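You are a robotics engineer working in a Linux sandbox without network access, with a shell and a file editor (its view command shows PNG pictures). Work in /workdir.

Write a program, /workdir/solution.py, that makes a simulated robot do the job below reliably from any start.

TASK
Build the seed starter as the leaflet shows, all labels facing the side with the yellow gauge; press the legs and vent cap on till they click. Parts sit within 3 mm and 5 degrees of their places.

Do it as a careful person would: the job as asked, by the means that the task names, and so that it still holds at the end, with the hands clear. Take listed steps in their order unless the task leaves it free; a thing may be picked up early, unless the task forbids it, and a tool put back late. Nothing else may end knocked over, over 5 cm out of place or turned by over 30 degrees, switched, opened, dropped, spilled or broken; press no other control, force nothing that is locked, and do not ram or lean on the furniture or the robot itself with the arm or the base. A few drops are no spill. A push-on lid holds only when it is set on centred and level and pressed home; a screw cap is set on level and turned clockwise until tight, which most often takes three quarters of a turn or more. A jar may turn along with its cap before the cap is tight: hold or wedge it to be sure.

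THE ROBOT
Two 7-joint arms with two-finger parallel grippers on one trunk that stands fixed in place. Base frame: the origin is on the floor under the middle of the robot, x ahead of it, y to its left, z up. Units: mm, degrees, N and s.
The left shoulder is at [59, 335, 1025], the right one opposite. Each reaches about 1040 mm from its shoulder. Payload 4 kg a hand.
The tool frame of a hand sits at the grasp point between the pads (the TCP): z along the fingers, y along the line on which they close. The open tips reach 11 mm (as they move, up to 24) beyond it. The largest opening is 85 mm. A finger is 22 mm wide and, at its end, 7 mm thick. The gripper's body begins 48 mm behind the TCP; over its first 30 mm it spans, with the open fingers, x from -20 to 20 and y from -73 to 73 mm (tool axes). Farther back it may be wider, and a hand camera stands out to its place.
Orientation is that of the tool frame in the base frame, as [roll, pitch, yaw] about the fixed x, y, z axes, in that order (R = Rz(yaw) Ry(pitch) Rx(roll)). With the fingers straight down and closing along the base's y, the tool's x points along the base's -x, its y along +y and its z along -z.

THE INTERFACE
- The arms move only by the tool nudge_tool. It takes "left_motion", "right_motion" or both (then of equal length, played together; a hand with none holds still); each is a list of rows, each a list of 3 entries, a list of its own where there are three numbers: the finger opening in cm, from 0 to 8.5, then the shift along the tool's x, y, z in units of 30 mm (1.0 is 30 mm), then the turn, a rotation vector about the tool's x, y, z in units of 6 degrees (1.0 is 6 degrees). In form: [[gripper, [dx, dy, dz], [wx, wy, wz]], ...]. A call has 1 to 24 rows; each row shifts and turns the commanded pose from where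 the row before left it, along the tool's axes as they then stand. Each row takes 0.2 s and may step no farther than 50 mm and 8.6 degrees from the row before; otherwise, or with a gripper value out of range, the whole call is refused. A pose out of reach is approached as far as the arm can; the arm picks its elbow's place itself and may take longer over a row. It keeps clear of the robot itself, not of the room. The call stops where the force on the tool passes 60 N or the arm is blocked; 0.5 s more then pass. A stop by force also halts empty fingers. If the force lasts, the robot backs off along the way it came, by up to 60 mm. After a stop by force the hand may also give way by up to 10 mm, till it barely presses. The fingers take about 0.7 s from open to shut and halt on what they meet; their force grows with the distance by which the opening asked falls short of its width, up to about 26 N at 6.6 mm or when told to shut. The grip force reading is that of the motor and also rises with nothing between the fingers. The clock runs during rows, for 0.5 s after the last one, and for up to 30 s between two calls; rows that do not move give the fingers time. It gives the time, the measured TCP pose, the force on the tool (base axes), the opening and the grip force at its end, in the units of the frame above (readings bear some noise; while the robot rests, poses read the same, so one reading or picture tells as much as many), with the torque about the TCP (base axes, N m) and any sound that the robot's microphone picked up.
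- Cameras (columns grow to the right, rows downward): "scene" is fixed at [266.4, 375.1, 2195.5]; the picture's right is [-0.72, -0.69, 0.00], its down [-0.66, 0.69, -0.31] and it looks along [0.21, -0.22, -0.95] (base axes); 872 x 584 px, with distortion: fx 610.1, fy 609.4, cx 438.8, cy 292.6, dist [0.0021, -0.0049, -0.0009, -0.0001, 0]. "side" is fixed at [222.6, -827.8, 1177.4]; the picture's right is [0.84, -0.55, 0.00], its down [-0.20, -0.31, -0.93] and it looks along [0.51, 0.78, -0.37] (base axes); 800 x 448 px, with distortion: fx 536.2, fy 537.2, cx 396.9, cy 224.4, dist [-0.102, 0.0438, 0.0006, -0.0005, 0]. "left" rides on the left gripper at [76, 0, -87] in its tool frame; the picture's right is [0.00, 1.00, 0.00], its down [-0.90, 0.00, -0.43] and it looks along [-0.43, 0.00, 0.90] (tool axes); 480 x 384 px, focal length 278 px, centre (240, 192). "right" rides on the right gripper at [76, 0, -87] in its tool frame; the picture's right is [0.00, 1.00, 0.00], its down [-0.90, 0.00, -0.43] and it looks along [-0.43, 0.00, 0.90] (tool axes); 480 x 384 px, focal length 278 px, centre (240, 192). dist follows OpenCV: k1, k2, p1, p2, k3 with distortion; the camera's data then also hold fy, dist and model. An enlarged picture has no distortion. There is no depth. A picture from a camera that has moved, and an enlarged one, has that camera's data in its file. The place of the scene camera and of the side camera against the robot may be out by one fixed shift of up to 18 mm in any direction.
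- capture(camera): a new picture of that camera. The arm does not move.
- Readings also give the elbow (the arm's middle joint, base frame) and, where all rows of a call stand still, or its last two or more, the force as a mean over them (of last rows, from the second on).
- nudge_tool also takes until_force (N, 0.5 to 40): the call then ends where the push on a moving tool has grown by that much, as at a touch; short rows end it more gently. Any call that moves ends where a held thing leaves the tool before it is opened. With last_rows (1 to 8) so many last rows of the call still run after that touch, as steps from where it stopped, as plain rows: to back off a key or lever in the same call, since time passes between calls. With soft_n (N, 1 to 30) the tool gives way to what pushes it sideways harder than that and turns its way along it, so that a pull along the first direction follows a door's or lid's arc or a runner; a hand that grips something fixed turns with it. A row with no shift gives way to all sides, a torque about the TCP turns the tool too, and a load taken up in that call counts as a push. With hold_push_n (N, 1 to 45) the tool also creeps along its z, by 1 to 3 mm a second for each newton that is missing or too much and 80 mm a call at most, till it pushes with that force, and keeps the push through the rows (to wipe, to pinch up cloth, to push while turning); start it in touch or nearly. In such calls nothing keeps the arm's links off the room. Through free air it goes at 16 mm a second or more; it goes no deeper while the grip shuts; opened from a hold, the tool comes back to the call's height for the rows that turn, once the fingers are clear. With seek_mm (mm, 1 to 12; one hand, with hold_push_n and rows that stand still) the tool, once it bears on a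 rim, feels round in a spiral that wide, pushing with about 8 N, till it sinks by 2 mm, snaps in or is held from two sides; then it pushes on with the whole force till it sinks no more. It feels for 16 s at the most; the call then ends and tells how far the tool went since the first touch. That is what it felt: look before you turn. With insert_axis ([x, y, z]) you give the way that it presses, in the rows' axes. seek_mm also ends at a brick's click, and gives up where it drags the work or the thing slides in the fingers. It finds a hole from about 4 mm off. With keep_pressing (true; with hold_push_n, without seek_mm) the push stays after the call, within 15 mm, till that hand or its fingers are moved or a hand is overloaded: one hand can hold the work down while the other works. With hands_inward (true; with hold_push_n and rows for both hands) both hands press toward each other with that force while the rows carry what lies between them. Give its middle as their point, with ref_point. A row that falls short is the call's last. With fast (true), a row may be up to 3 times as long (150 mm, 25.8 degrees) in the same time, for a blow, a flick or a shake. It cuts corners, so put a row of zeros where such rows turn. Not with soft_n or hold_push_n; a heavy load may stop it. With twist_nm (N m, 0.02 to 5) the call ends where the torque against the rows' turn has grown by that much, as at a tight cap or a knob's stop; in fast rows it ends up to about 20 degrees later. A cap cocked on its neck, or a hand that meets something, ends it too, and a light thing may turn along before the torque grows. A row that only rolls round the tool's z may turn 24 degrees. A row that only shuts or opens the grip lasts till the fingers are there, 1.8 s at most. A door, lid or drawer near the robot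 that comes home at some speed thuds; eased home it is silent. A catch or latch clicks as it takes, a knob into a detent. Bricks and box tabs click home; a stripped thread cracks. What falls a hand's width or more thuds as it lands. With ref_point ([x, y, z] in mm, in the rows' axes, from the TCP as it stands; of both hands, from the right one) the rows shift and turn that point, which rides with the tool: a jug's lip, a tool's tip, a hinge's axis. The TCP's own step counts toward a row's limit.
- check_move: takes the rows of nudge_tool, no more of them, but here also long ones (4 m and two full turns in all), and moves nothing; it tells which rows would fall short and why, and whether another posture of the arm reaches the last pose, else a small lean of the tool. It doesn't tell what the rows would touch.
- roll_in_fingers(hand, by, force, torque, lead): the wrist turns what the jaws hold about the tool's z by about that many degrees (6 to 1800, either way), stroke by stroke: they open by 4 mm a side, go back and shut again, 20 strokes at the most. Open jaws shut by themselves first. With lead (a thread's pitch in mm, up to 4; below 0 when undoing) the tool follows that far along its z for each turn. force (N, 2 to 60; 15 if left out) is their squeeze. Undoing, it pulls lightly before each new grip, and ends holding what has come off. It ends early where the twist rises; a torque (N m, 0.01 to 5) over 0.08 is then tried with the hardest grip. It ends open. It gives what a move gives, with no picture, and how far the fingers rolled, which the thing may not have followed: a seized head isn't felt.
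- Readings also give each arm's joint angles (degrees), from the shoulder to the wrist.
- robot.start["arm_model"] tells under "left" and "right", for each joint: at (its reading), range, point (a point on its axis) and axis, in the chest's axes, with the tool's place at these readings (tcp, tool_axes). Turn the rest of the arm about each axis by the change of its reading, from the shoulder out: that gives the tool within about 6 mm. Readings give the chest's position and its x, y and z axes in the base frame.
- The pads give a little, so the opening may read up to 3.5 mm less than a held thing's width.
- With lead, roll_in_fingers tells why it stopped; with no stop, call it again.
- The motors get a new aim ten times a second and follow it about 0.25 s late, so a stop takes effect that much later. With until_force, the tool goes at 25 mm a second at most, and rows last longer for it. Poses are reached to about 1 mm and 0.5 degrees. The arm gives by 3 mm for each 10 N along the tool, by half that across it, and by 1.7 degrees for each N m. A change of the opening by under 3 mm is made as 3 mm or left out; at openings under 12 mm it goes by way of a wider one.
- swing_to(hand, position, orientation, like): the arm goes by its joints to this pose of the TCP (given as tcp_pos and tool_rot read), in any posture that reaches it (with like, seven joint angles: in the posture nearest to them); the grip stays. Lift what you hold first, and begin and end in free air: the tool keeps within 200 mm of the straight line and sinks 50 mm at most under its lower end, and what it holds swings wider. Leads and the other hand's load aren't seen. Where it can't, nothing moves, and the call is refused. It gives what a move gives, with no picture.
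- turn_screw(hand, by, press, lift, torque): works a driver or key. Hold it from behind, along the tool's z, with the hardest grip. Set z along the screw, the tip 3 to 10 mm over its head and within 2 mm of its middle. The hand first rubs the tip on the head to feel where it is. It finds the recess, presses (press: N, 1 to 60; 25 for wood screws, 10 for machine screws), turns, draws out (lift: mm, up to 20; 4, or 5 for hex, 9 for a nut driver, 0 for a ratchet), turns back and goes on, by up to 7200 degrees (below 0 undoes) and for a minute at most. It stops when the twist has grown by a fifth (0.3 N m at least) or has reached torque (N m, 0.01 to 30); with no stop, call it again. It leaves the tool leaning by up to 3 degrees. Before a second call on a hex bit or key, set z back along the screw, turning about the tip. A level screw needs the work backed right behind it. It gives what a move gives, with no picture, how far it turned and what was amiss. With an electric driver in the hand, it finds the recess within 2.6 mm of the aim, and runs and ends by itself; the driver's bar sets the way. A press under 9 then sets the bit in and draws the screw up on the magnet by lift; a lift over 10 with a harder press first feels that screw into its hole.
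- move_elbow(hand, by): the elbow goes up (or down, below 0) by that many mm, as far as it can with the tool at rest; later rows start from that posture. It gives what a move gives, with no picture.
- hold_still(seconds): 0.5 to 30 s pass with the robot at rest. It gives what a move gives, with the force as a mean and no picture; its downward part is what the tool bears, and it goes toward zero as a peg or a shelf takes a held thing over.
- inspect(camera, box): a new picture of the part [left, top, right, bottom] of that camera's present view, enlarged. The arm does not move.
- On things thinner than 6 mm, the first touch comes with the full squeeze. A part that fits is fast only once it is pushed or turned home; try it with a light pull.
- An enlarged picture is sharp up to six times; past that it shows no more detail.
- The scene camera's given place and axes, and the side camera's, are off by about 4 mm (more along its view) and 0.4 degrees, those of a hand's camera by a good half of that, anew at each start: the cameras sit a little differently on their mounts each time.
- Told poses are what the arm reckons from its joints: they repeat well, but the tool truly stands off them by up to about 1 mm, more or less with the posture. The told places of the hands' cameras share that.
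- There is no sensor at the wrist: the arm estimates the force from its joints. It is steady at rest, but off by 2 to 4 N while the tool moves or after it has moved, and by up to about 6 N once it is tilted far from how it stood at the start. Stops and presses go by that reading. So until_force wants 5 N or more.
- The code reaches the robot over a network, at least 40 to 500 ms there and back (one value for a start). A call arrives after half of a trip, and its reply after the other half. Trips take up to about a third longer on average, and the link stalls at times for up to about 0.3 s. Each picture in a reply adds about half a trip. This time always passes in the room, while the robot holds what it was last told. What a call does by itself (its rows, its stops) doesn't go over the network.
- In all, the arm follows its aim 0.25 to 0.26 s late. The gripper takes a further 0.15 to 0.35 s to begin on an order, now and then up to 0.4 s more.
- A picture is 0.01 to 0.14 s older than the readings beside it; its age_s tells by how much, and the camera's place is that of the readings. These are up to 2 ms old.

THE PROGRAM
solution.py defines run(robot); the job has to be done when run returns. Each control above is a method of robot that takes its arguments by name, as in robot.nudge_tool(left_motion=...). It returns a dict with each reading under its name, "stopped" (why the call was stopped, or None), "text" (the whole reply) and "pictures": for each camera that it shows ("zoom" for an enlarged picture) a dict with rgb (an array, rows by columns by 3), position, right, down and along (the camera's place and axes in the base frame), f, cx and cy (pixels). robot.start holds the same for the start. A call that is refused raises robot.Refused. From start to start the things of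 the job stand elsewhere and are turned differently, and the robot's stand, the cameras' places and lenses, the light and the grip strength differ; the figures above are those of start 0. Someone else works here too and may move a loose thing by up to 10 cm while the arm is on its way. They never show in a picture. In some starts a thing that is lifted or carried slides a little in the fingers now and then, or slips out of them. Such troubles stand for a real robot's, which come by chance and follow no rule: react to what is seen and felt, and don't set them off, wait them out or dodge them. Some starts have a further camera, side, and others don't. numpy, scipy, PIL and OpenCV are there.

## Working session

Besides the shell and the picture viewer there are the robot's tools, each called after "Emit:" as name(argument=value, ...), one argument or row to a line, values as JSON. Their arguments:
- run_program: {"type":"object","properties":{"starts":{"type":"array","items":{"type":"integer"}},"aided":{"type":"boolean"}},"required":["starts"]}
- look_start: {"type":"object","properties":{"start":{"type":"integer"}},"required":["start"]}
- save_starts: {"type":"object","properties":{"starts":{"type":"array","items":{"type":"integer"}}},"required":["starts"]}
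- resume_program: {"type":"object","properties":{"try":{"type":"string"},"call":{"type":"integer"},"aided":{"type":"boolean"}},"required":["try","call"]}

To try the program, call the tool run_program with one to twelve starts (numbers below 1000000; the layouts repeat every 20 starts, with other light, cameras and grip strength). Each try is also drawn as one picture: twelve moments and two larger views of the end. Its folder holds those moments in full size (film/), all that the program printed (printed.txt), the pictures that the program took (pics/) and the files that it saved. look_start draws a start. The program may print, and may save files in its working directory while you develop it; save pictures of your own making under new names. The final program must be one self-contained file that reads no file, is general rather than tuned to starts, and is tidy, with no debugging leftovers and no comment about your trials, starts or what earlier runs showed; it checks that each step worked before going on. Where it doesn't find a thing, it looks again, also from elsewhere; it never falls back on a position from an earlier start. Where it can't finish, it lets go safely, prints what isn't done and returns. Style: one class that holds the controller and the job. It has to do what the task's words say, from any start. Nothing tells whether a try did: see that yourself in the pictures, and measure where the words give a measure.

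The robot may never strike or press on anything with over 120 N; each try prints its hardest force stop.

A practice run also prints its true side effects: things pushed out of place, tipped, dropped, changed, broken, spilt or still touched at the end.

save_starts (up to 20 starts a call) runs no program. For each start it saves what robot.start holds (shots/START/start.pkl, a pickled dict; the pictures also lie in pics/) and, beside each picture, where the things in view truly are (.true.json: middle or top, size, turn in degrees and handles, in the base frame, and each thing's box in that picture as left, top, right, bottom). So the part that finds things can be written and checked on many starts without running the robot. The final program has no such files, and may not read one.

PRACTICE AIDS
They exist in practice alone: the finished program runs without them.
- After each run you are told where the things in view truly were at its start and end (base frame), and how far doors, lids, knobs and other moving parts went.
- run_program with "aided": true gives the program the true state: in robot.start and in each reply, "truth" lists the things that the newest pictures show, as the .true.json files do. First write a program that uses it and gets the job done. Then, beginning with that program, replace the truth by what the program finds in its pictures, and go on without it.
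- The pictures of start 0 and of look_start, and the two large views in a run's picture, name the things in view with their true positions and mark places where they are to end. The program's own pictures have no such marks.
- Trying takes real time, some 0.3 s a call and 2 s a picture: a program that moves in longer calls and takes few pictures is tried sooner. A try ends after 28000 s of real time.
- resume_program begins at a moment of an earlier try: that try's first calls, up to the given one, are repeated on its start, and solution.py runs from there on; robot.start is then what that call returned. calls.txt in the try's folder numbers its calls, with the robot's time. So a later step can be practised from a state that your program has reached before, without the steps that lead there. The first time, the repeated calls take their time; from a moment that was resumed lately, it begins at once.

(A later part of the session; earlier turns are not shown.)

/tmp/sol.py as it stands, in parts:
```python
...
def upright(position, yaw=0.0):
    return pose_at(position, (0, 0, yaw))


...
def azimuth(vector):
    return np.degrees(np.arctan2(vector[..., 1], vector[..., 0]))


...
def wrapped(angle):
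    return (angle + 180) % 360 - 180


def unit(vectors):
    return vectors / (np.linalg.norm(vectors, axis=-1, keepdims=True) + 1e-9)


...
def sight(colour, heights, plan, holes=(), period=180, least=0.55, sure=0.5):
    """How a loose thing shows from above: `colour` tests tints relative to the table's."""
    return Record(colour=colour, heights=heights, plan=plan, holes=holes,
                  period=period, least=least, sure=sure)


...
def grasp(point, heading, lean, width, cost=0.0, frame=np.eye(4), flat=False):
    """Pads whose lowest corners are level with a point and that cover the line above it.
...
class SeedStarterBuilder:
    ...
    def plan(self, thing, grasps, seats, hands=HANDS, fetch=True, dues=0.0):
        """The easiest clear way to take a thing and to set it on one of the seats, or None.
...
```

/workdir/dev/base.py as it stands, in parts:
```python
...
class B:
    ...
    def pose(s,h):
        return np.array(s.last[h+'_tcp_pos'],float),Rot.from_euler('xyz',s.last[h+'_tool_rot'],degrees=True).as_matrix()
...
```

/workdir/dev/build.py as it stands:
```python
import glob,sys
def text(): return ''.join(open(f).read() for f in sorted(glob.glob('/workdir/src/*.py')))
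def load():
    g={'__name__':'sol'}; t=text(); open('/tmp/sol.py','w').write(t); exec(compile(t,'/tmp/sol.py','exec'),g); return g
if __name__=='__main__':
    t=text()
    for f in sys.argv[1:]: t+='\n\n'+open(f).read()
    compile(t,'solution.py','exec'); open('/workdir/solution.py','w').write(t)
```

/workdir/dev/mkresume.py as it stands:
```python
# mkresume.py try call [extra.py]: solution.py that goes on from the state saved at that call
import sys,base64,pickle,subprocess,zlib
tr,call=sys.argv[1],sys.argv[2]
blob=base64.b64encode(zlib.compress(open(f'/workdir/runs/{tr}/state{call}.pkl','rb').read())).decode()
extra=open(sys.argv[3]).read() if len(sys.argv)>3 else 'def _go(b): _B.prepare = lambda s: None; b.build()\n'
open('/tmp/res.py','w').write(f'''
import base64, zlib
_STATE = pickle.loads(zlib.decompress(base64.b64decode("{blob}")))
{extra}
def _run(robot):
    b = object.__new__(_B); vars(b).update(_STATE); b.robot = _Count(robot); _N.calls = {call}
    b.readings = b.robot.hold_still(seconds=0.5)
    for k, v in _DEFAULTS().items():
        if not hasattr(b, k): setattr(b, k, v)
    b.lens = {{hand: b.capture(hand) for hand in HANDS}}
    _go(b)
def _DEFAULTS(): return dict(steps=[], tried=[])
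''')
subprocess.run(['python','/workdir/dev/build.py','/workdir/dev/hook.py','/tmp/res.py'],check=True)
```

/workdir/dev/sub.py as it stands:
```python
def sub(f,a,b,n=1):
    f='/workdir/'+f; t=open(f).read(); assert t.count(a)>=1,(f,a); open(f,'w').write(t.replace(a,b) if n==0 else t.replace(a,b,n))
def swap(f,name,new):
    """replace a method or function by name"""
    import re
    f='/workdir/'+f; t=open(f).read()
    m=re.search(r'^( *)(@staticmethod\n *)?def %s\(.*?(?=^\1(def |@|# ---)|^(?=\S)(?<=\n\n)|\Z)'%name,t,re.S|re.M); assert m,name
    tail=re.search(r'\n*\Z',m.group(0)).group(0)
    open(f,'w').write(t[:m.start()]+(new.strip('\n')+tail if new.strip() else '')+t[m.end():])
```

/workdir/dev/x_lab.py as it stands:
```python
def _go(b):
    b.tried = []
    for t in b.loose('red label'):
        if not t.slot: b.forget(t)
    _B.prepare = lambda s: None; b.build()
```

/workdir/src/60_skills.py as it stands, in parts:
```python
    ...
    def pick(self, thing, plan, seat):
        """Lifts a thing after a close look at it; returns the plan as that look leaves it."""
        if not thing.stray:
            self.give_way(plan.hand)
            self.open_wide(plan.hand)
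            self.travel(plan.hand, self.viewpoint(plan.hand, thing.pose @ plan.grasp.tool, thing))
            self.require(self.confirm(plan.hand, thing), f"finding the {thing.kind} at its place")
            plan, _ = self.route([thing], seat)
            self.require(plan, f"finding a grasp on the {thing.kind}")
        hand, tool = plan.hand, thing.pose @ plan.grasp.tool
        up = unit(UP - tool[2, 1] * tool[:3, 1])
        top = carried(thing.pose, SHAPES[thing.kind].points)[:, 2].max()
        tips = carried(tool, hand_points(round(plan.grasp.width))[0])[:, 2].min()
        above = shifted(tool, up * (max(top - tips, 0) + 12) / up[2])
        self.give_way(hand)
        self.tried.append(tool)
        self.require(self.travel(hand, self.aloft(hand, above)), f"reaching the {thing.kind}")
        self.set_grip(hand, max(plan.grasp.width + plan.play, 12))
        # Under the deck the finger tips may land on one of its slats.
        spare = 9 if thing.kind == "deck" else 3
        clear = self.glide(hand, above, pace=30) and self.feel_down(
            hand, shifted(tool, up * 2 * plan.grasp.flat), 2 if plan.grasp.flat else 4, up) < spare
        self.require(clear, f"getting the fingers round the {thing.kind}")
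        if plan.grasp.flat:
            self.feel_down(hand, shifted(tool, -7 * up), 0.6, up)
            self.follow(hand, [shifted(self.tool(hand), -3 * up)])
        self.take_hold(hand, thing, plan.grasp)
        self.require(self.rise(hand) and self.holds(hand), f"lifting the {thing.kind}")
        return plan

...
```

```bash
cd /workdir && d=$(ls -d runs/* | tail -1); echo $d; grep -vE "^ {6,}[a-z ]+ \[.*(fixed|loose)" $d/log.txt | awk '/install yellow/{exit} {print}' | head -120 | cut -c1-210
```

```text
runs/027_start19
> install red label[679.6 129.3 771.9 | yaw -0.0 tilt 0.0] @498 t=1082
  > survey @498 t=1082
  < survey <4>
  > read_rack @505 t=1090
    f001 rack 0.86 [669.6 -221.0 738.9 | yaw -0.8 tilt 0.2] d [-0.1  0.4 -1. ] [-0.1  0.2  0.2]
    f002 blue label 0.98 [667.4 -315.3 745.9 | yaw -0.8 tilt 2.0] d [ 0.4  0.4 -0. ] [ 0.3  2.  -0. ]
    f003 yellow label 0.95 [668.3 -277.4 745.9 | yaw -1.0 tilt 1.9] d [ 0.7  0.3 -0. ] [ 0.3  1.8 -0.2]
    f004 yellow label 0.39 [669.6 -240.6 745.9 | yaw -0.9 tilt 0.7] d [ 0.7 -0.7 -0. ] [ 0.   0.7 -0.1]
    f005 yellow label 0.40 [670.1 -201.7 745.9 | yaw -0.9 tilt 0.9] d [ 0.7  0.2 -0. ] [ 0.   0.9 -0.1]
    f006 yellow label 0.36 [670.7 -163.7 745.9 | yaw -0.8 tilt 0.8] d [ 0.7  0.2 -0. ] [ 0.   0.8 -0. ]
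    f007 red label 0.12 [671.1 -126.1 745.9 | yaw -0.8 tilt 0.6] d [ 0.5 -0.2 -0. ] [0.  0.6 0. ]
  > examine red label [591.65 485.37 739.85] @509 t=1103
    > look_round [591.65 485.37 739.85] 80.30 3 @509 t=1103
    < look_round (rec,rec,rec)
    > identify (rec,rec,rec) red label [591.65 485.37 739.85] @519 t=1128
    < identify red label[591.4 509.1 740.3 | yaw -91.4 tilt 89.6]
    IDENT red label @519 ('[591.4 509.1 740.3 | yaw -91.4 tilt 89.6]', 1.0)
  > pick red label[591.4 509.1 740.3 | yaw -91.4 tilt 89.6] plan(left cost 1.2 lean 10 w 18 play 16 drop 0.0) [680.5 128.1 771.9 | yaw -0.3 tilt 0.0] @519 t=1128
    > feel_down left [589.6 477.3 769.8 | yaw 88.9 tilt 170.2] 2 [-0.03  0.    1.  ] @522 t=1136
    < feel_down 0.22
      miss before [-1.04 -0.  ] after [-0.04  1.  ] rot [ 0.18  0.21 -0.17] F [0.8 0.  2. ] w 33.5
    > feel_down left [589.9 477.3 760.8 | yaw 88.9 tilt 170.2] 0.60 [-0.03  0.    1.  ] @523 t=1138
    < feel_down 4.51
      miss before [-0.33  1.  ] after [-0.03 -0.5 ] rot [-0.23 -0.28  0.35] F [-0.9  0.1  2. ] w 34.0
      not held: w 0.0
    FAIL gripping the red label
      held w 34.0 F [0.7 0.9 0.2]
  > recover @527 t=1147
  < recover False
  > survey @529 t=1150
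  < survey <4>
  > read_rack @536 t=1157
    f008 rack 0.86 [669.6 -220.9 738.8 | yaw -0.8 tilt 0.2] d [-0.   0.1 -1.1] [-0.1  0.1  0.1]
    f009 blue label 1.00 [667.5 -315.2 745.9 | yaw -1.0 tilt 1.9] d [ 0.4  0.4 -0. ] [ 0.3  1.8 -0.2]
    f010 yellow label 1.00 [668.3 -277.2 745.9 | yaw -1.0 tilt 1.8] d [ 0.7  0.3 -0. ] [ 0.4  1.8 -0.2]
    f011 yellow label 0.38 [669.5 -240.0 745.9 | yaw -0.7 tilt 0.8] d [ 0.7 -0.1 -0. ] [-0.   0.8  0. ]
    f012 yellow label 0.39 [670.1 -201.3 745.9 | yaw -0.7 tilt 0.9] d [ 0.8  0.6 -0. ] [-0.   0.9  0. ]
    f013 yellow label 0.36 [670.6 -163.7 745.9 | yaw -0.8 tilt 0.9] d [ 0.8  0.2 -0. ] [ 0.   0.9 -0. ]
    f014 red label 0.12 [670.9 -126.1 745.9 | yaw -0.7 tilt 0.8] d [ 0.6 -0.2 -0. ] [0.  0.8 0.1]
  > examine red label [608.18 486.29 739.85] @539 t=1169
    > look_round [608.18 486.29 739.85] 80.30 3 @539 t=1169
    < look_round (rec,rec,rec)
    > identify (rec,rec,rec) red label [608.18 486.29 739.85] @549 t=1195
    < identify red label[610.0 509.4 741.4 | yaw -96.7 tilt 90.0]
    IDENT red label @549 ('[610.0 509.4 741.4 | yaw -96.7 tilt 90.0]', 1.0)
  > pick red label[610.0 509.4 741.4 | yaw -96.7 tilt 90.0] plan(left cost 1.2 lean 10 w 18 play 16 drop 0.0) [680.5 128.1 771.9 | yaw -0.3 tilt 0.0] @549 t=1195
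    > feel_down left [605.6 477.6 770.7 | yaw 83.5 tilt 169.9] 2 [-0.02  0.    1.  ] @552 t=1204
    < feel_down 0.61
      miss before [-0.59  0.05] after [0.71 0.35] rot [ 0.25 -0.27  0.04] F [ 1.2 -0.4  1.2] w 34.0
    > feel_down left [605.8 477.6 761.7 | yaw 83.5 tilt 169.9] 0.60 [-0.02  0.    1.  ] @553 t=1206
    < feel_down 3.12
      miss before [0.51 0.38] after [0.01 0.18] rot [0.12 0.34 0.05] F [ 1.1 -0.4  2.6] w 34.0
      held w 17.6 F [-2.6  0.6  7. ]
  < pick plan(left cost 1.2 lean 10 w 18 play 16 drop 0.0)
  > hand_over left plan(right cost 0.6 lean 30 w 18 play 16 drop 0) @558 t=1215
    STOP stopped in row 6 (left hand): the held thing left the tool; the commanded pose is now the measured one
    GLIDE left to [640.0 69.3 920.5 | yaw -90.0 tilt 120.0] at [609.8 433.4 797.1 | yaw 84.0 tilt 177.4] F [-0.7  1.4  0.3] j [-7.7, 47.4, 3.3, 82.8, -0.6, 48.1, -73.7] time_s: 1217.2
    FAIL carrying the red label
  > recover @559 t=1217
  < recover False
  > look_round [608.8  421.52 759.92] 200 1 @562 t=1222
  < look_round (rec)
  > examine red label [633.24 478.25 739.8 ] @564 t=1227
    > look_round [633.24 478.25 739.8 ] 80.30 3 @564 t=1227
    < look_round (rec,rec,rec)
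    > identify (rec,rec,rec) red label [633.24 478.25 739.8 ] @571 t=1243
    < identify red label[620.8 496.8 739.7 | yaw -56.4 tilt 89.6]
    IDENT red label @571 ('[620.8 496.8 739.7 | yaw -56.4 tilt 89.6]', 1.0)
  > pick red label[620.8 496.8 739.7 | yaw -56.4 tilt 89.6] plan(left cost 1.7 lean -15 w 18 play 16 drop 0.0) [680.5 128.1 771.9 | yaw -0.3 tilt 0.0] @571 t=1243
    > feel_down left [634.6 473.9 769.7 | yaw 123.0 tilt 164.4] 2 [-0.03 -0.02  1.  ] @574 t=1253
    < feel_down 0.28
      miss before [-0.54 -0.71] after [-0.14  0.29] rot [ 0.18 -0.22  0.06] F [ 0.1 -0.5  1. ] w 34.4
    > feel_down left [634.9 474.1 760.7 | yaw 123.0 tilt 164.4] 0.60 [-0.03 -0.02  1.  ] @575 t=1255
    < feel_down 4.97
      miss before [-0.42  0.1 ] after [ 0.08 -0.1 ] rot [-0.25  0.08  0.03] F [-0.2 -0.7  1.5] w 34.4
      not held: w 0.0
    FAIL gripping the red label
      held w 34.0 F [ 0.4 -0.8 -0.2]
  > recover @579 t=1263
  < recover False
  > survey @581 t=1267
  < survey <4>
  > read_rack @588 t=1274
    f015 rack 0.86 [670.0 -220.9 738.8 | yaw -0.8 tilt 0.2] d [ 0.4 -0.  -1.1] [-0.1  0.1 -0. ]
    f016 blue label 0.96 [667.9 -315.2 745.9 | yaw -1.1 tilt 1.9] d [ 0.5  0.5 -0. ] [ 0.2  1.9 -0.3]
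    f017 yellow label 0.98 [668.7 -277.3 745.9 | yaw -0.9 tilt 1.8] d [ 0.7  0.4 -0. ] [ 0.3  1.8 -0.1]
    f018 yellow label 0.44 [670.0 -240.8 745.9 | yaw -0.8 tilt 0.7] d [ 0.8 -0.9 -0. ] [-0.   0.7  0.1]
    f019 yellow label 0.42 [670.3 -202.0 745.9 | yaw -0.9 tilt 0.9] d [ 0.7 -0.1 -0. ] [-0.   0.9 -0.1]
    f020 yellow label 0.36 [671.0 -163.8 745.9 | yaw -0.8 tilt 0.8] d [ 0.7  0.1 -0. ] [0.  0.8 0. ]
    f021 red label 0.10 [671.4 -126.0 745.9 | yaw -0.7 tilt 0.8] d [ 0.6 -0.1 -0. ] [0.  0.8 0.1]
  > examine red label [604.28 422.66 740.  ] @591 t=1286
    > look_round [604.28 422.66 740.  ] 80.30 3 @591 t=1286
    < look_round (rec,rec,rec)
    > identify (rec,rec,rec) red label [604.28 422.66 740.  ] @602 t=1315
    < identify red label[590.8 442.9 740.9 | yaw -57.3 tilt 89.9]
    IDENT red label @602 ('[590.8 442.9 740.9 | yaw -57.3 tilt 89.9]', 1.0)
  > pick red label[590.8 442.9 740.9 | yaw -57.3 tilt 89.9] plan(left cost 1.8 lean -15 w 18 play 16 drop 0.0) [680.5 128.1 771.9 | yaw -0.3 tilt 0.0] @602 t=1315
    > feel_down left [602.8 418.7 770.7 | yaw 121.2 tilt 163.8] 2 [-0.09 -0.05  0.99] @605 t=1326
    < feel_down -0.64
      miss before [-1.39 -0.81] after [ 0.01 -0.41] rot [-0.08 -0.14 -0.04] F [1.2 0.  0.4] w 34.0
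    > feel_down left [603.6 419.2 761.7 | yaw 121.2 tilt 163.8] 0.60 [-0.09 -0.05  0.99] @606 t=1328
    < feel_down 5.35
      miss before [-0.75 -0.9 ] after [-0.35  0.7 ] rot [-0.13 -0.06 -0.06] F [ 0.  -0.6  1.1] w 34.4
      not held: w 0.0
    FAIL gripping the red label
      held w 34.0 F [-0.9 -0.4 -0.7]
  > recover @610 t=1336
  < recover False
  > survey @612 t=1340
  < survey <4>
  > read_rack @619 t=1348
    f022 rack 0.85 [670.0 -220.8 738.9 | yaw -0.8 tilt 0.2] d [ 0.   0.2 -1. ] [-0.1  0.1 -0. ]
    f023 blue label 0.98 [667.8 -315.1 745.9 | yaw -1.1 tilt 1.9] d [ 0.5  0.4 -0. ] [ 0.2  1.9 -0.3]
    f024 yellow label 0.98 [668.6 -277.1 745.9 | yaw -1.0 tilt 1.9] d [ 0.7  0.4 -0. ] [ 0.4  1.8 -0.2]
    f025 yellow label 0.41 [669.9 -240.3 745.9 | yaw -0.8 tilt 0.8] d [ 0.8 -0.6 -0. ] [0.  0.8 0. ]
    f026 yellow label 0.40 [670.4 -201.5 745.9 | yaw -0.9 tilt 0.9] d [ 0.8  0.3 -0. ] [ 0.   0.9 -0. ]
    f027 yellow label 0.36 [671.0 -163.6 745.9 | yaw -0.8 tilt 0.8] d [ 0.8  0.1 -0. ] [0.  0.8 0. ]
    f028 red label 0.14 [671.4 -126.0 745.9 | yaw -0.8 tilt 0.6] d [ 0.4 -0.3 -0. ] [0.  0.6 0. ]
  > examine red label [613.78 430.74 739.84] @622 t=1360
    > look_round [613.78 430.74 739.84] 80.30 3 @622 t=1360
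```

```bash
cd /workdir && d=$(ls -d runs/* | tail -1); grep -E "IDENT|FAIL|STOP|held w|> pick|> hand_over|> feel_down|> set_down" $d/log.txt | sed -n 28,90p | cut -c1-200
```

```text
  > pick red label[603.6 450.1 742.0 | yaw -62.6 tilt 90.2] plan(left cost 2.1 lean -15 w 18 play 16 drop 0.0) [680.5 128.1 771.9 | yaw -0.3 tilt 0.0] @633 t=1389
    > feel_down left [607.8 435.4 771.6 | yaw 115.8 tilt 164.1] 2 [-0.09 -0.05  0.99] @636 t=1400
    > feel_down left [608.6 435.8 762.7 | yaw 115.8 tilt 164.1] 0.60 [-0.09 -0.05  0.99] @637 t=1402
    FAIL gripping the red label
      held w 34.0 F [-0.4 -0.8 -1.2]
    IDENT red label @666 ('[617.2 455.6 740.9 | yaw -67.8 tilt 89.7]', 1.0)
  > pick red label[617.2 455.6 740.9 | yaw -67.8 tilt 89.7] plan(left cost 1.9 lean -15 w 18 play 16 drop 0.0) [680.5 128.1 771.9 | yaw -0.3 tilt 0.0] @666 t=1466
    > feel_down left [623.8 429.4 770.7 | yaw 110.3 tilt 163.1] 2 [-0.11 -0.05  0.99] @669 t=1476
    > feel_down left [624.9 429.9 761.7 | yaw 110.3 tilt 163.1] 0.60 [-0.11 -0.05  0.99] @670 t=1478
    FAIL gripping the red label
      held w 34.0 F [0.9 0.3 1.5]
    IDENT red label @698 ('[630.2 460.0 741.7 | yaw -74.0 tilt 89.9]', 1.0)
  > pick red label[630.2 460.0 741.7 | yaw -74.0 tilt 89.9] plan(left cost 2.2 lean -15 w 18 play 16 drop 0.0) [680.5 128.1 771.9 | yaw -0.3 tilt 0.0] @698 t=1539
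    > feel_down left [630.4 444.6 771.3 | yaw 103.9 tilt 163.0] 2 [-0.13 -0.04  0.99] @701 t=1550
    > feel_down left [631.6 445.0 762.3 | yaw 103.9 tilt 163.0] 0.60 [-0.13 -0.04  0.99] @702 t=1552
    FAIL gripping the red label
      held w 34.4 F [ 0.3 -0.4  3.4]
    IDENT red label @729 ('[730.1 412.7 743.4 | yaw -94.2 tilt 90.9]', 0.96)
  FAIL finding a red label that can be taken
    IDENT red label @750 ('[729.9 412.6 741.8 | yaw -94.3 tilt 90.1]', 1.0)
  FAIL finding a red label that can be taken
    IDENT red label @772 ('[729.9 412.6 742.2 | yaw -94.3 tilt 90.0]', 1.0)
  FAIL finding a red label that can be taken
    IDENT red label @794 ('[730.0 412.5 741.6 | yaw -94.3 tilt 90.1]', 1.0)
  FAIL finding a red label that can be taken
    IDENT red label @816 ('[729.7 412.6 742.1 | yaw -94.4 tilt 90.0]', 1.0)
  FAIL finding a red label that can be taken
```

```bash
cd /workdir && for d in 014_start6 015_start0 015_start3; do echo == $d; grep -E "IDENT|left the tool|GLIDE|> pick (red|yel|blu)|> lower_load .*label" runs/$d/log.txt | grep -B2 -A3 "left the tool" | grep -E "label|left the|GLIDE" | cut -c1-170 | tail -12; done
```

```text
== 014_start6
  > pick red label[543.6 -216.5 746.5 | yaw 0.7 tilt 0.0] plan(right cost 0.6 lean 10 w 2.2 play 16 drop 0) ([578.2 130.3 772.0 | yaw 0.2 tilt 0.0]) @389 t=749
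  > pick yellow label[544.2 -253.1 746.8 | yaw 0.8 tilt 0.1] plan(right cost 0.0 lean 0 w 2.2 play 16 drop 0) ([578.3 70.3 772.0 | yaw 0.2 tilt 0.0]) @407 t=775
    STOP stopped in row 6 (right hand): the held thing left the tool; the commanded pose is now the measured one
  > pick yellow label[545.8 -256.0 746.3 | yaw 0.8 tilt 0.1] plan(right cost 0.0 lean 0 w 2.2 play 16 drop 0) ([578.3 70.3 772.0 | yaw 0.2 tilt 0.0]) @420 t=795
== 015_start0
  > pick yellow label[628.8 -352.1 741.4 | yaw -4.3 tilt 1.4] plan(right cost 4.3 lean 45 w 2.2 play 16 drop 0) ([751.2 21.1 774.1 | yaw -1.8 tilt 0.0]) @709 t=1686
  > lower_load right yellow label[750.9 18.7 774.1 | yaw -0.3 tilt 0.0] [0.0 -0.0 0.0 | yaw 0.0 tilt 0.0] 0 @721 t=1720
    STOP stopped in row 13 (right hand): the held thing left the tool; the commanded pose is now the measured one
      > lower_load right yellow label[629.9 -354.4 741.5 | yaw -5.0 tilt 1.3] [0.0 0.0 0.0 | yaw 0.0 tilt 0.0] @722 t=1724
  > pick yellow label[644.3 -201.2 744.7 | yaw -5.5 tilt 1.3] plan(left cost 2.3 lean 45 w 2.2 play 16 drop 0) ([751.2 21.1 774.1 | yaw -1.8 tilt 0.0]) @728 t=1737
  > lower_load left yellow label[750.9 18.7 774.1 | yaw -0.3 tilt 0.0] [0.0 -0.0 0.0 | yaw 0.0 tilt 0.0] 0 @741 t=1772
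  > lower_load right red label[679.2 79.1 774.1 | yaw -0.3 tilt 0.0] [0.0 -0.0 0.0 | yaw -0.0 tilt 0.0] 0 @927 t=2236
      > lower_load right red label[630.1 -316.4 740.5 | yaw -5.4 tilt 1.3] [0.0 0.0 0.0 | yaw 0.0 tilt 0.0] @930 t=2242
        STOP stopped in row 12 (right hand): the held thing left the tool; the commanded pose is now the measured one
  > pick yellow label[640.9 -201.2 743.4 | yaw -5.7 tilt 0.9] plan(right cost 0.3 lean 20 w 2.2 play 16 drop 0) ([677.1 20.6 774.1 | yaw -0.0 tilt 0.0]) @949 t=2298
  > lower_load right yellow label[678.9 19.1 774.1 | yaw -0.3 tilt 0.0] [0.0 0.0 0.0 | yaw -0.0 tilt 0.0] 0 @957 t=2315
      > lower_load right yellow label[639.8 -201.6 743.6 | yaw -5.6 tilt 1.0] [0.0 0.0 0.0 | yaw 0.0 tilt 0.0] @960 t=2320
== 015_start3
    STOP stopped in row 17 (right hand): the held thing left the tool; the commanded pose is now the measured one
      STOP stopped in row 19 (left hand): the held thing left the tool; the commanded pose is now the measured one
    STOP stopped in row 23 (left hand): the held thing left the tool; the commanded pose is now the measured one
    STOP stopped in row 7 (left hand): the held thing left the tool; the commanded pose is now the measured one
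  > pick red label[595.7 -185.2 745.9 | yaw 0.2 tilt 0.2] plan(left cost 1.6 lean 20 w 2.2 play 16 drop 0) ([700.6 131.2 772.8 | yaw 0.4 tilt 0.0]) @460 t=956
    STOP stopped in row 5 (left hand): the held thing left the tool; the commanded pose is now the measured one
      > lower_load left red label[594.0 -186.8 745.4 | yaw 0.3 tilt 0.1] [0.0 0.0 0.0 | yaw 0.0 tilt 0.0] @469 t=969
  > pick red label[594.8 -185.4 744.3 | yaw 0.4 tilt 0.1] plan(left cost 1.5 lean 20 w 2.2 play 16 drop 0) ([700.6 131.2 772.8 | yaw 0.4 tilt 0.0]) @477 t=985
  > lower_load left red label[700.5 129.5 772.8 | yaw 0.2 tilt 0.0] [0.0 0.0 0.0 | yaw 0.0 tilt 0.0] 0 @491 t=1015
```

```bash
cd /workdir && python - <<'E'
import sys; sys.path.insert(0,'dev')
from sub import *
sub('src/60_skills.py','''        hand, tool = plan.hand, thing.pose @ plan.grasp.tool
        up = unit(''','''        roll = wrapped(2 * azimuth(thing.pose[2, :3])) / 2
        if plan.grasp.flat and abs(roll) < 12:
            # Both tips have to bear on the table, and so slight a roll is an error of sight.
            thing.pose = thing.pose @ upright((0, 0, 0), roll)
        hand, tool = plan.hand, thing.pose @ plan.grasp.tool
        up = unit(''')
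E
python dev/mkresume.py 020_start19 495 dev/x_lab.py
```

```text
(no output)
```

Emit:
resume_program(
  try="020_start19",
  call=495,
)

```text
start 19: the program ran to its end; ended at 1479 s after 183 calls; force stops 0; side effects: none; picture: runs/028_start19/film.png
truly, at the start (base frame, mm): pot deck middle [816.0, -246.0, 760.0], turned -97.0 degrees; sown pot middle [624.0, 444.0, 770.0], turned -126.0 degrees; sown pot middle [544.0, 569.0, 770.0], turned -120.0 degrees; sown pot middle [557.0, -25.0, 770.0], turned -157.0 degrees; sown pot middle [669.0, 321.0, 770.0], turned -53.0 degrees; sown pot middle [550.0, 254.0, 770.0], turned 77.0 degrees; sown pot middle [717.0, 587.0, 770.0], turned 13.0 degrees; red pot label middle [672.0, -239.0, 786.0], turned -93.0 degrees; yellow pot label middle [677.0, -125.0, 786.0], turned -93.0 degrees; blue pot label middle [674.0, -201.0, 786.0], turned -93.0 degrees; red pot label middle [676.0, -163.0, 786.0], turned -93.0 degrees; yellow pot label middle [671.0, -277.0, 786.0], turned -93.0 degrees; blue pot label middle [669.0, -315.0, 786.0], turned -93.0 degrees; humidity dome middle [812.0, 371.0, 794.0], turned 88.0 degrees; deck leg middle [742.0, -447.0, 748.0], turned 169.0 degrees; deck leg middle [554.0, -97.0, 748.0], turned -139.0 degrees
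truly, at the end (base frame, mm): pot deck middle [714.0, 69.0, 791.0], turned -90.0 degrees; sown pot middle [677.0, 129.0, 774.0], turned 90.0 degrees; sown pot middle [677.0, 69.0, 774.0], turned 90.0 degrees; sown pot middle [749.0, 69.0, 774.0], turned 90.0 degrees; sown pot middle [749.0, 129.0, 774.0], turned -90.0 degrees; sown pot middle [749.0, 9.0, 774.0], turned 90.0 degrees; sown pot middle [677.0, 9.0, 774.0], turned -90.0 degrees; red pot label middle [750.0, 128.0, 812.0], turned -90.0 degrees; yellow pot label middle [749.0, 68.0, 812.0], turned -90.0 degrees; blue pot label middle [749.0, 8.0, 812.0], turned -90.0 degrees; red pot label middle [676.0, 129.0, 812.0], turned -90.0 degrees; yellow pot label middle [676.0, 68.0, 812.0], turned -90.0 degrees; blue pot label middle [678.0, 9.0, 812.0], turned -90.0 degrees; humidity dome middle [716.0, 68.0, 845.0], turned 90.0 degrees; deck leg middle [764.0, -34.0, 769.0], turned -29.0 degrees; deck leg middle [664.0, 170.0, 769.0], turned -178.0 degrees
```

```bash
cd /workdir && d=$(ls -d runs/* | tail -1); echo $d; grep -vE "^ {6,}[a-z ]+ \[.*(fixed|loose)" $d/log.txt | awk '/install yellow/{exit} /> pick/{f=1} f{print}' | grep -vE "look_round|identify|survey" | head -70 | cut -c1-210
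```

```text
runs/028_start19
  > pick red label[591.3 509.1 740.6 | yaw -91.4 tilt 89.7] plan(left cost 1.2 lean 10 w 18 play 16 drop 0.0) [680.5 128.1 771.9 | yaw -0.3 tilt 0.0] @519 t=1128
    > feel_down left [590.5 477.2 770.0 | yaw 88.6 tilt 170.3] 2 [ 0. -0.  1.] @522 t=1136
    < feel_down -0.25
      miss before [0.67 0.19] after [0.37 0.29] rot [-0.13  0.1   0.14] F [0.8 0.  1.8] w 33.5
    > feel_down left [590.5 477.2 761.0 | yaw 88.6 tilt 170.3] 0.60 [ 0. -0.  1.] @523 t=1138
    < feel_down 3.55
      miss before [0.37 0.29] after [-0.53 -0.01] rot [-0.13  0.1   0.14] F [-0.9  0.7  1.8] w 33.5
      held w 18.0 F [-1.2  0.3  7.5]
  < pick plan(left cost 1.2 lean 10 w 18 play 16 drop 0.0)
  > hand_over left plan(right cost 0.6 lean 30 w 18 play 16 drop 0) @528 t=1147
    > check_load left @530 t=1155
      f008 red label 1.00 [639.4 55.9 882.4 | yaw 89.8 tilt 19.8] d [-0.7 -0.2 -0.1] [-0.  -0.  -0.2]
      held w 18.0 F [ 0.5 -0.3 -1.6]
  > lower_load right red label[679.6 129.3 771.9 | yaw -0.0 tilt 0.0] [0.0 0.0 0.0 | yaw 0.0 tilt 0.0] 0 @539 t=1179
    > check_load right @540 t=1185
      f009 red label 1.00 [644.6 163.2 821.1 | yaw 0.0 tilt 0.1] d [-0.9  0.1  0.7] [ 0.2 -0.2  0.1]
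    f010 pot 0.97 [681.9 127.1 744.9 | yaw -0.0 tilt 0.2] d [ 1.4 -0.9  1. ] [-0.2  0.   0.3]
    > feel_down right [676.9 127.3 849.0 | yaw -0.0 tilt 150.2] 2.50 @543 t=1187
    < feel_down 5.89
      miss before [-0.12  0.11] after [-0.02  0.21] rot [ 0.15 -0.03  0.11] F [ 1.  -0.2 -2. ] w 18.0
  > check_seat right red label[681.9 127.7 772.7 | yaw 0.1 tilt 0.2] red label[679.6 129.3 771.9 | yaw -0.0 tilt 0.0] @546 t=1196
    f011 red label 1.00 [682.5 127.5 772.7 | yaw 0.1 tilt 0.1] d [0.5 0.3 0.8] [-0.  -0.1  0.1]
    > tick_off red label[682.5 127.5 772.7 | yaw 0.1 tilt 0.1] red label[679.6 129.3 771.9 | yaw -0.0 tilt 0.0] @548 t=1198
```

```bash
cd /workdir && ls runs/028_start19 | grep -vE "^(f|id|state)[0-9]" ; ls runs/028_start19/film | tail -5; cat dev/ev.sh; ls dev
```

```text
calls.txt
film
film.png
log.txt
pics
printed.txt
solution.py
07_1283s.png
08_1350s.png
09_1424s.png
10_1424s.png
11_1479s.png
#!/bin/bash
# ev.sh RUNNO : events of all starts of a batch
for d in /workdir/runs/$1_*; do echo "== $(basename $d) clicks $(grep -c HEARD.*snap $d/log.txt) $(grep -o 'CAL table [0-9.]*' $d/log.txt)"; grep -E "FAIL|GLIDE|TANGLED|HEARD|STOP|GAVE|REFUSED|Trace|IDENT|> tap|ASIDE|> unload" $d/log.txt | grep -v "snap\|> pick" | sed 's/^ *//' | cut -c1-${2:-130}; done
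ba.py
base.py
build.py
colors.py
dimlib.py
dims.py
dims2.py
dims3.py
dims4.py
env.py
ev.sh
gripview.py
hook.py
mkresume.py
mont.py
ortho.py
refine.py
sub.py
t_dome.py
t_feat.py
t_id.py
t_inhand.py
t_legs.py
t_none.py
t_plan.py
t_press.py
t_refit.py
t_scene.py
t_slide.py
t_stock.py
x_dome.py
x_flat.py
x_lab.py
x_survey.py
```

View /workdir/runs/028_start19/film.png

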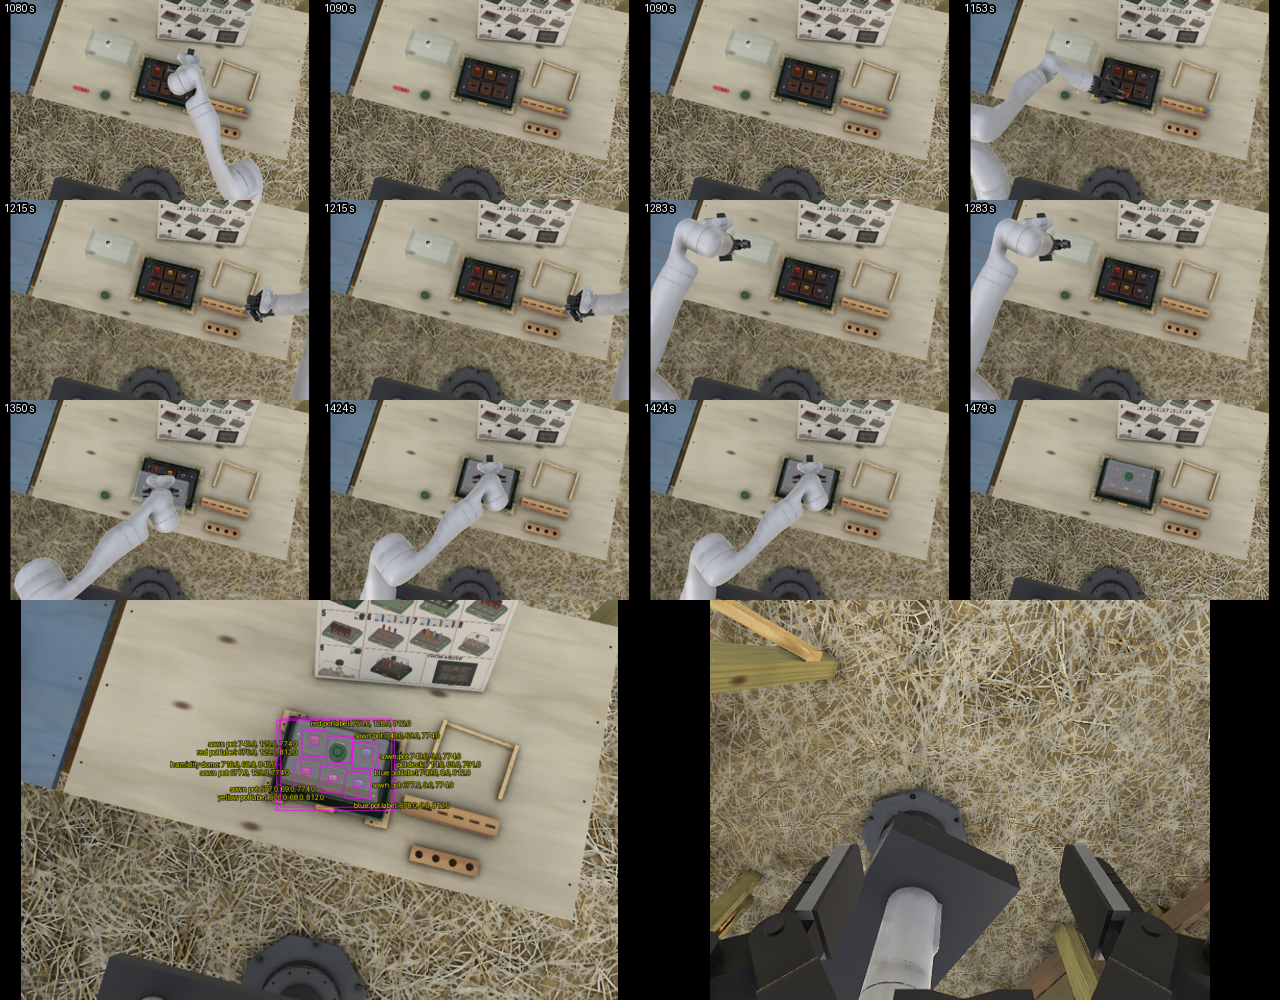

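```bash
cd /workdir
python dev/build.py dev/hook.py
```

```text
(no output)
```

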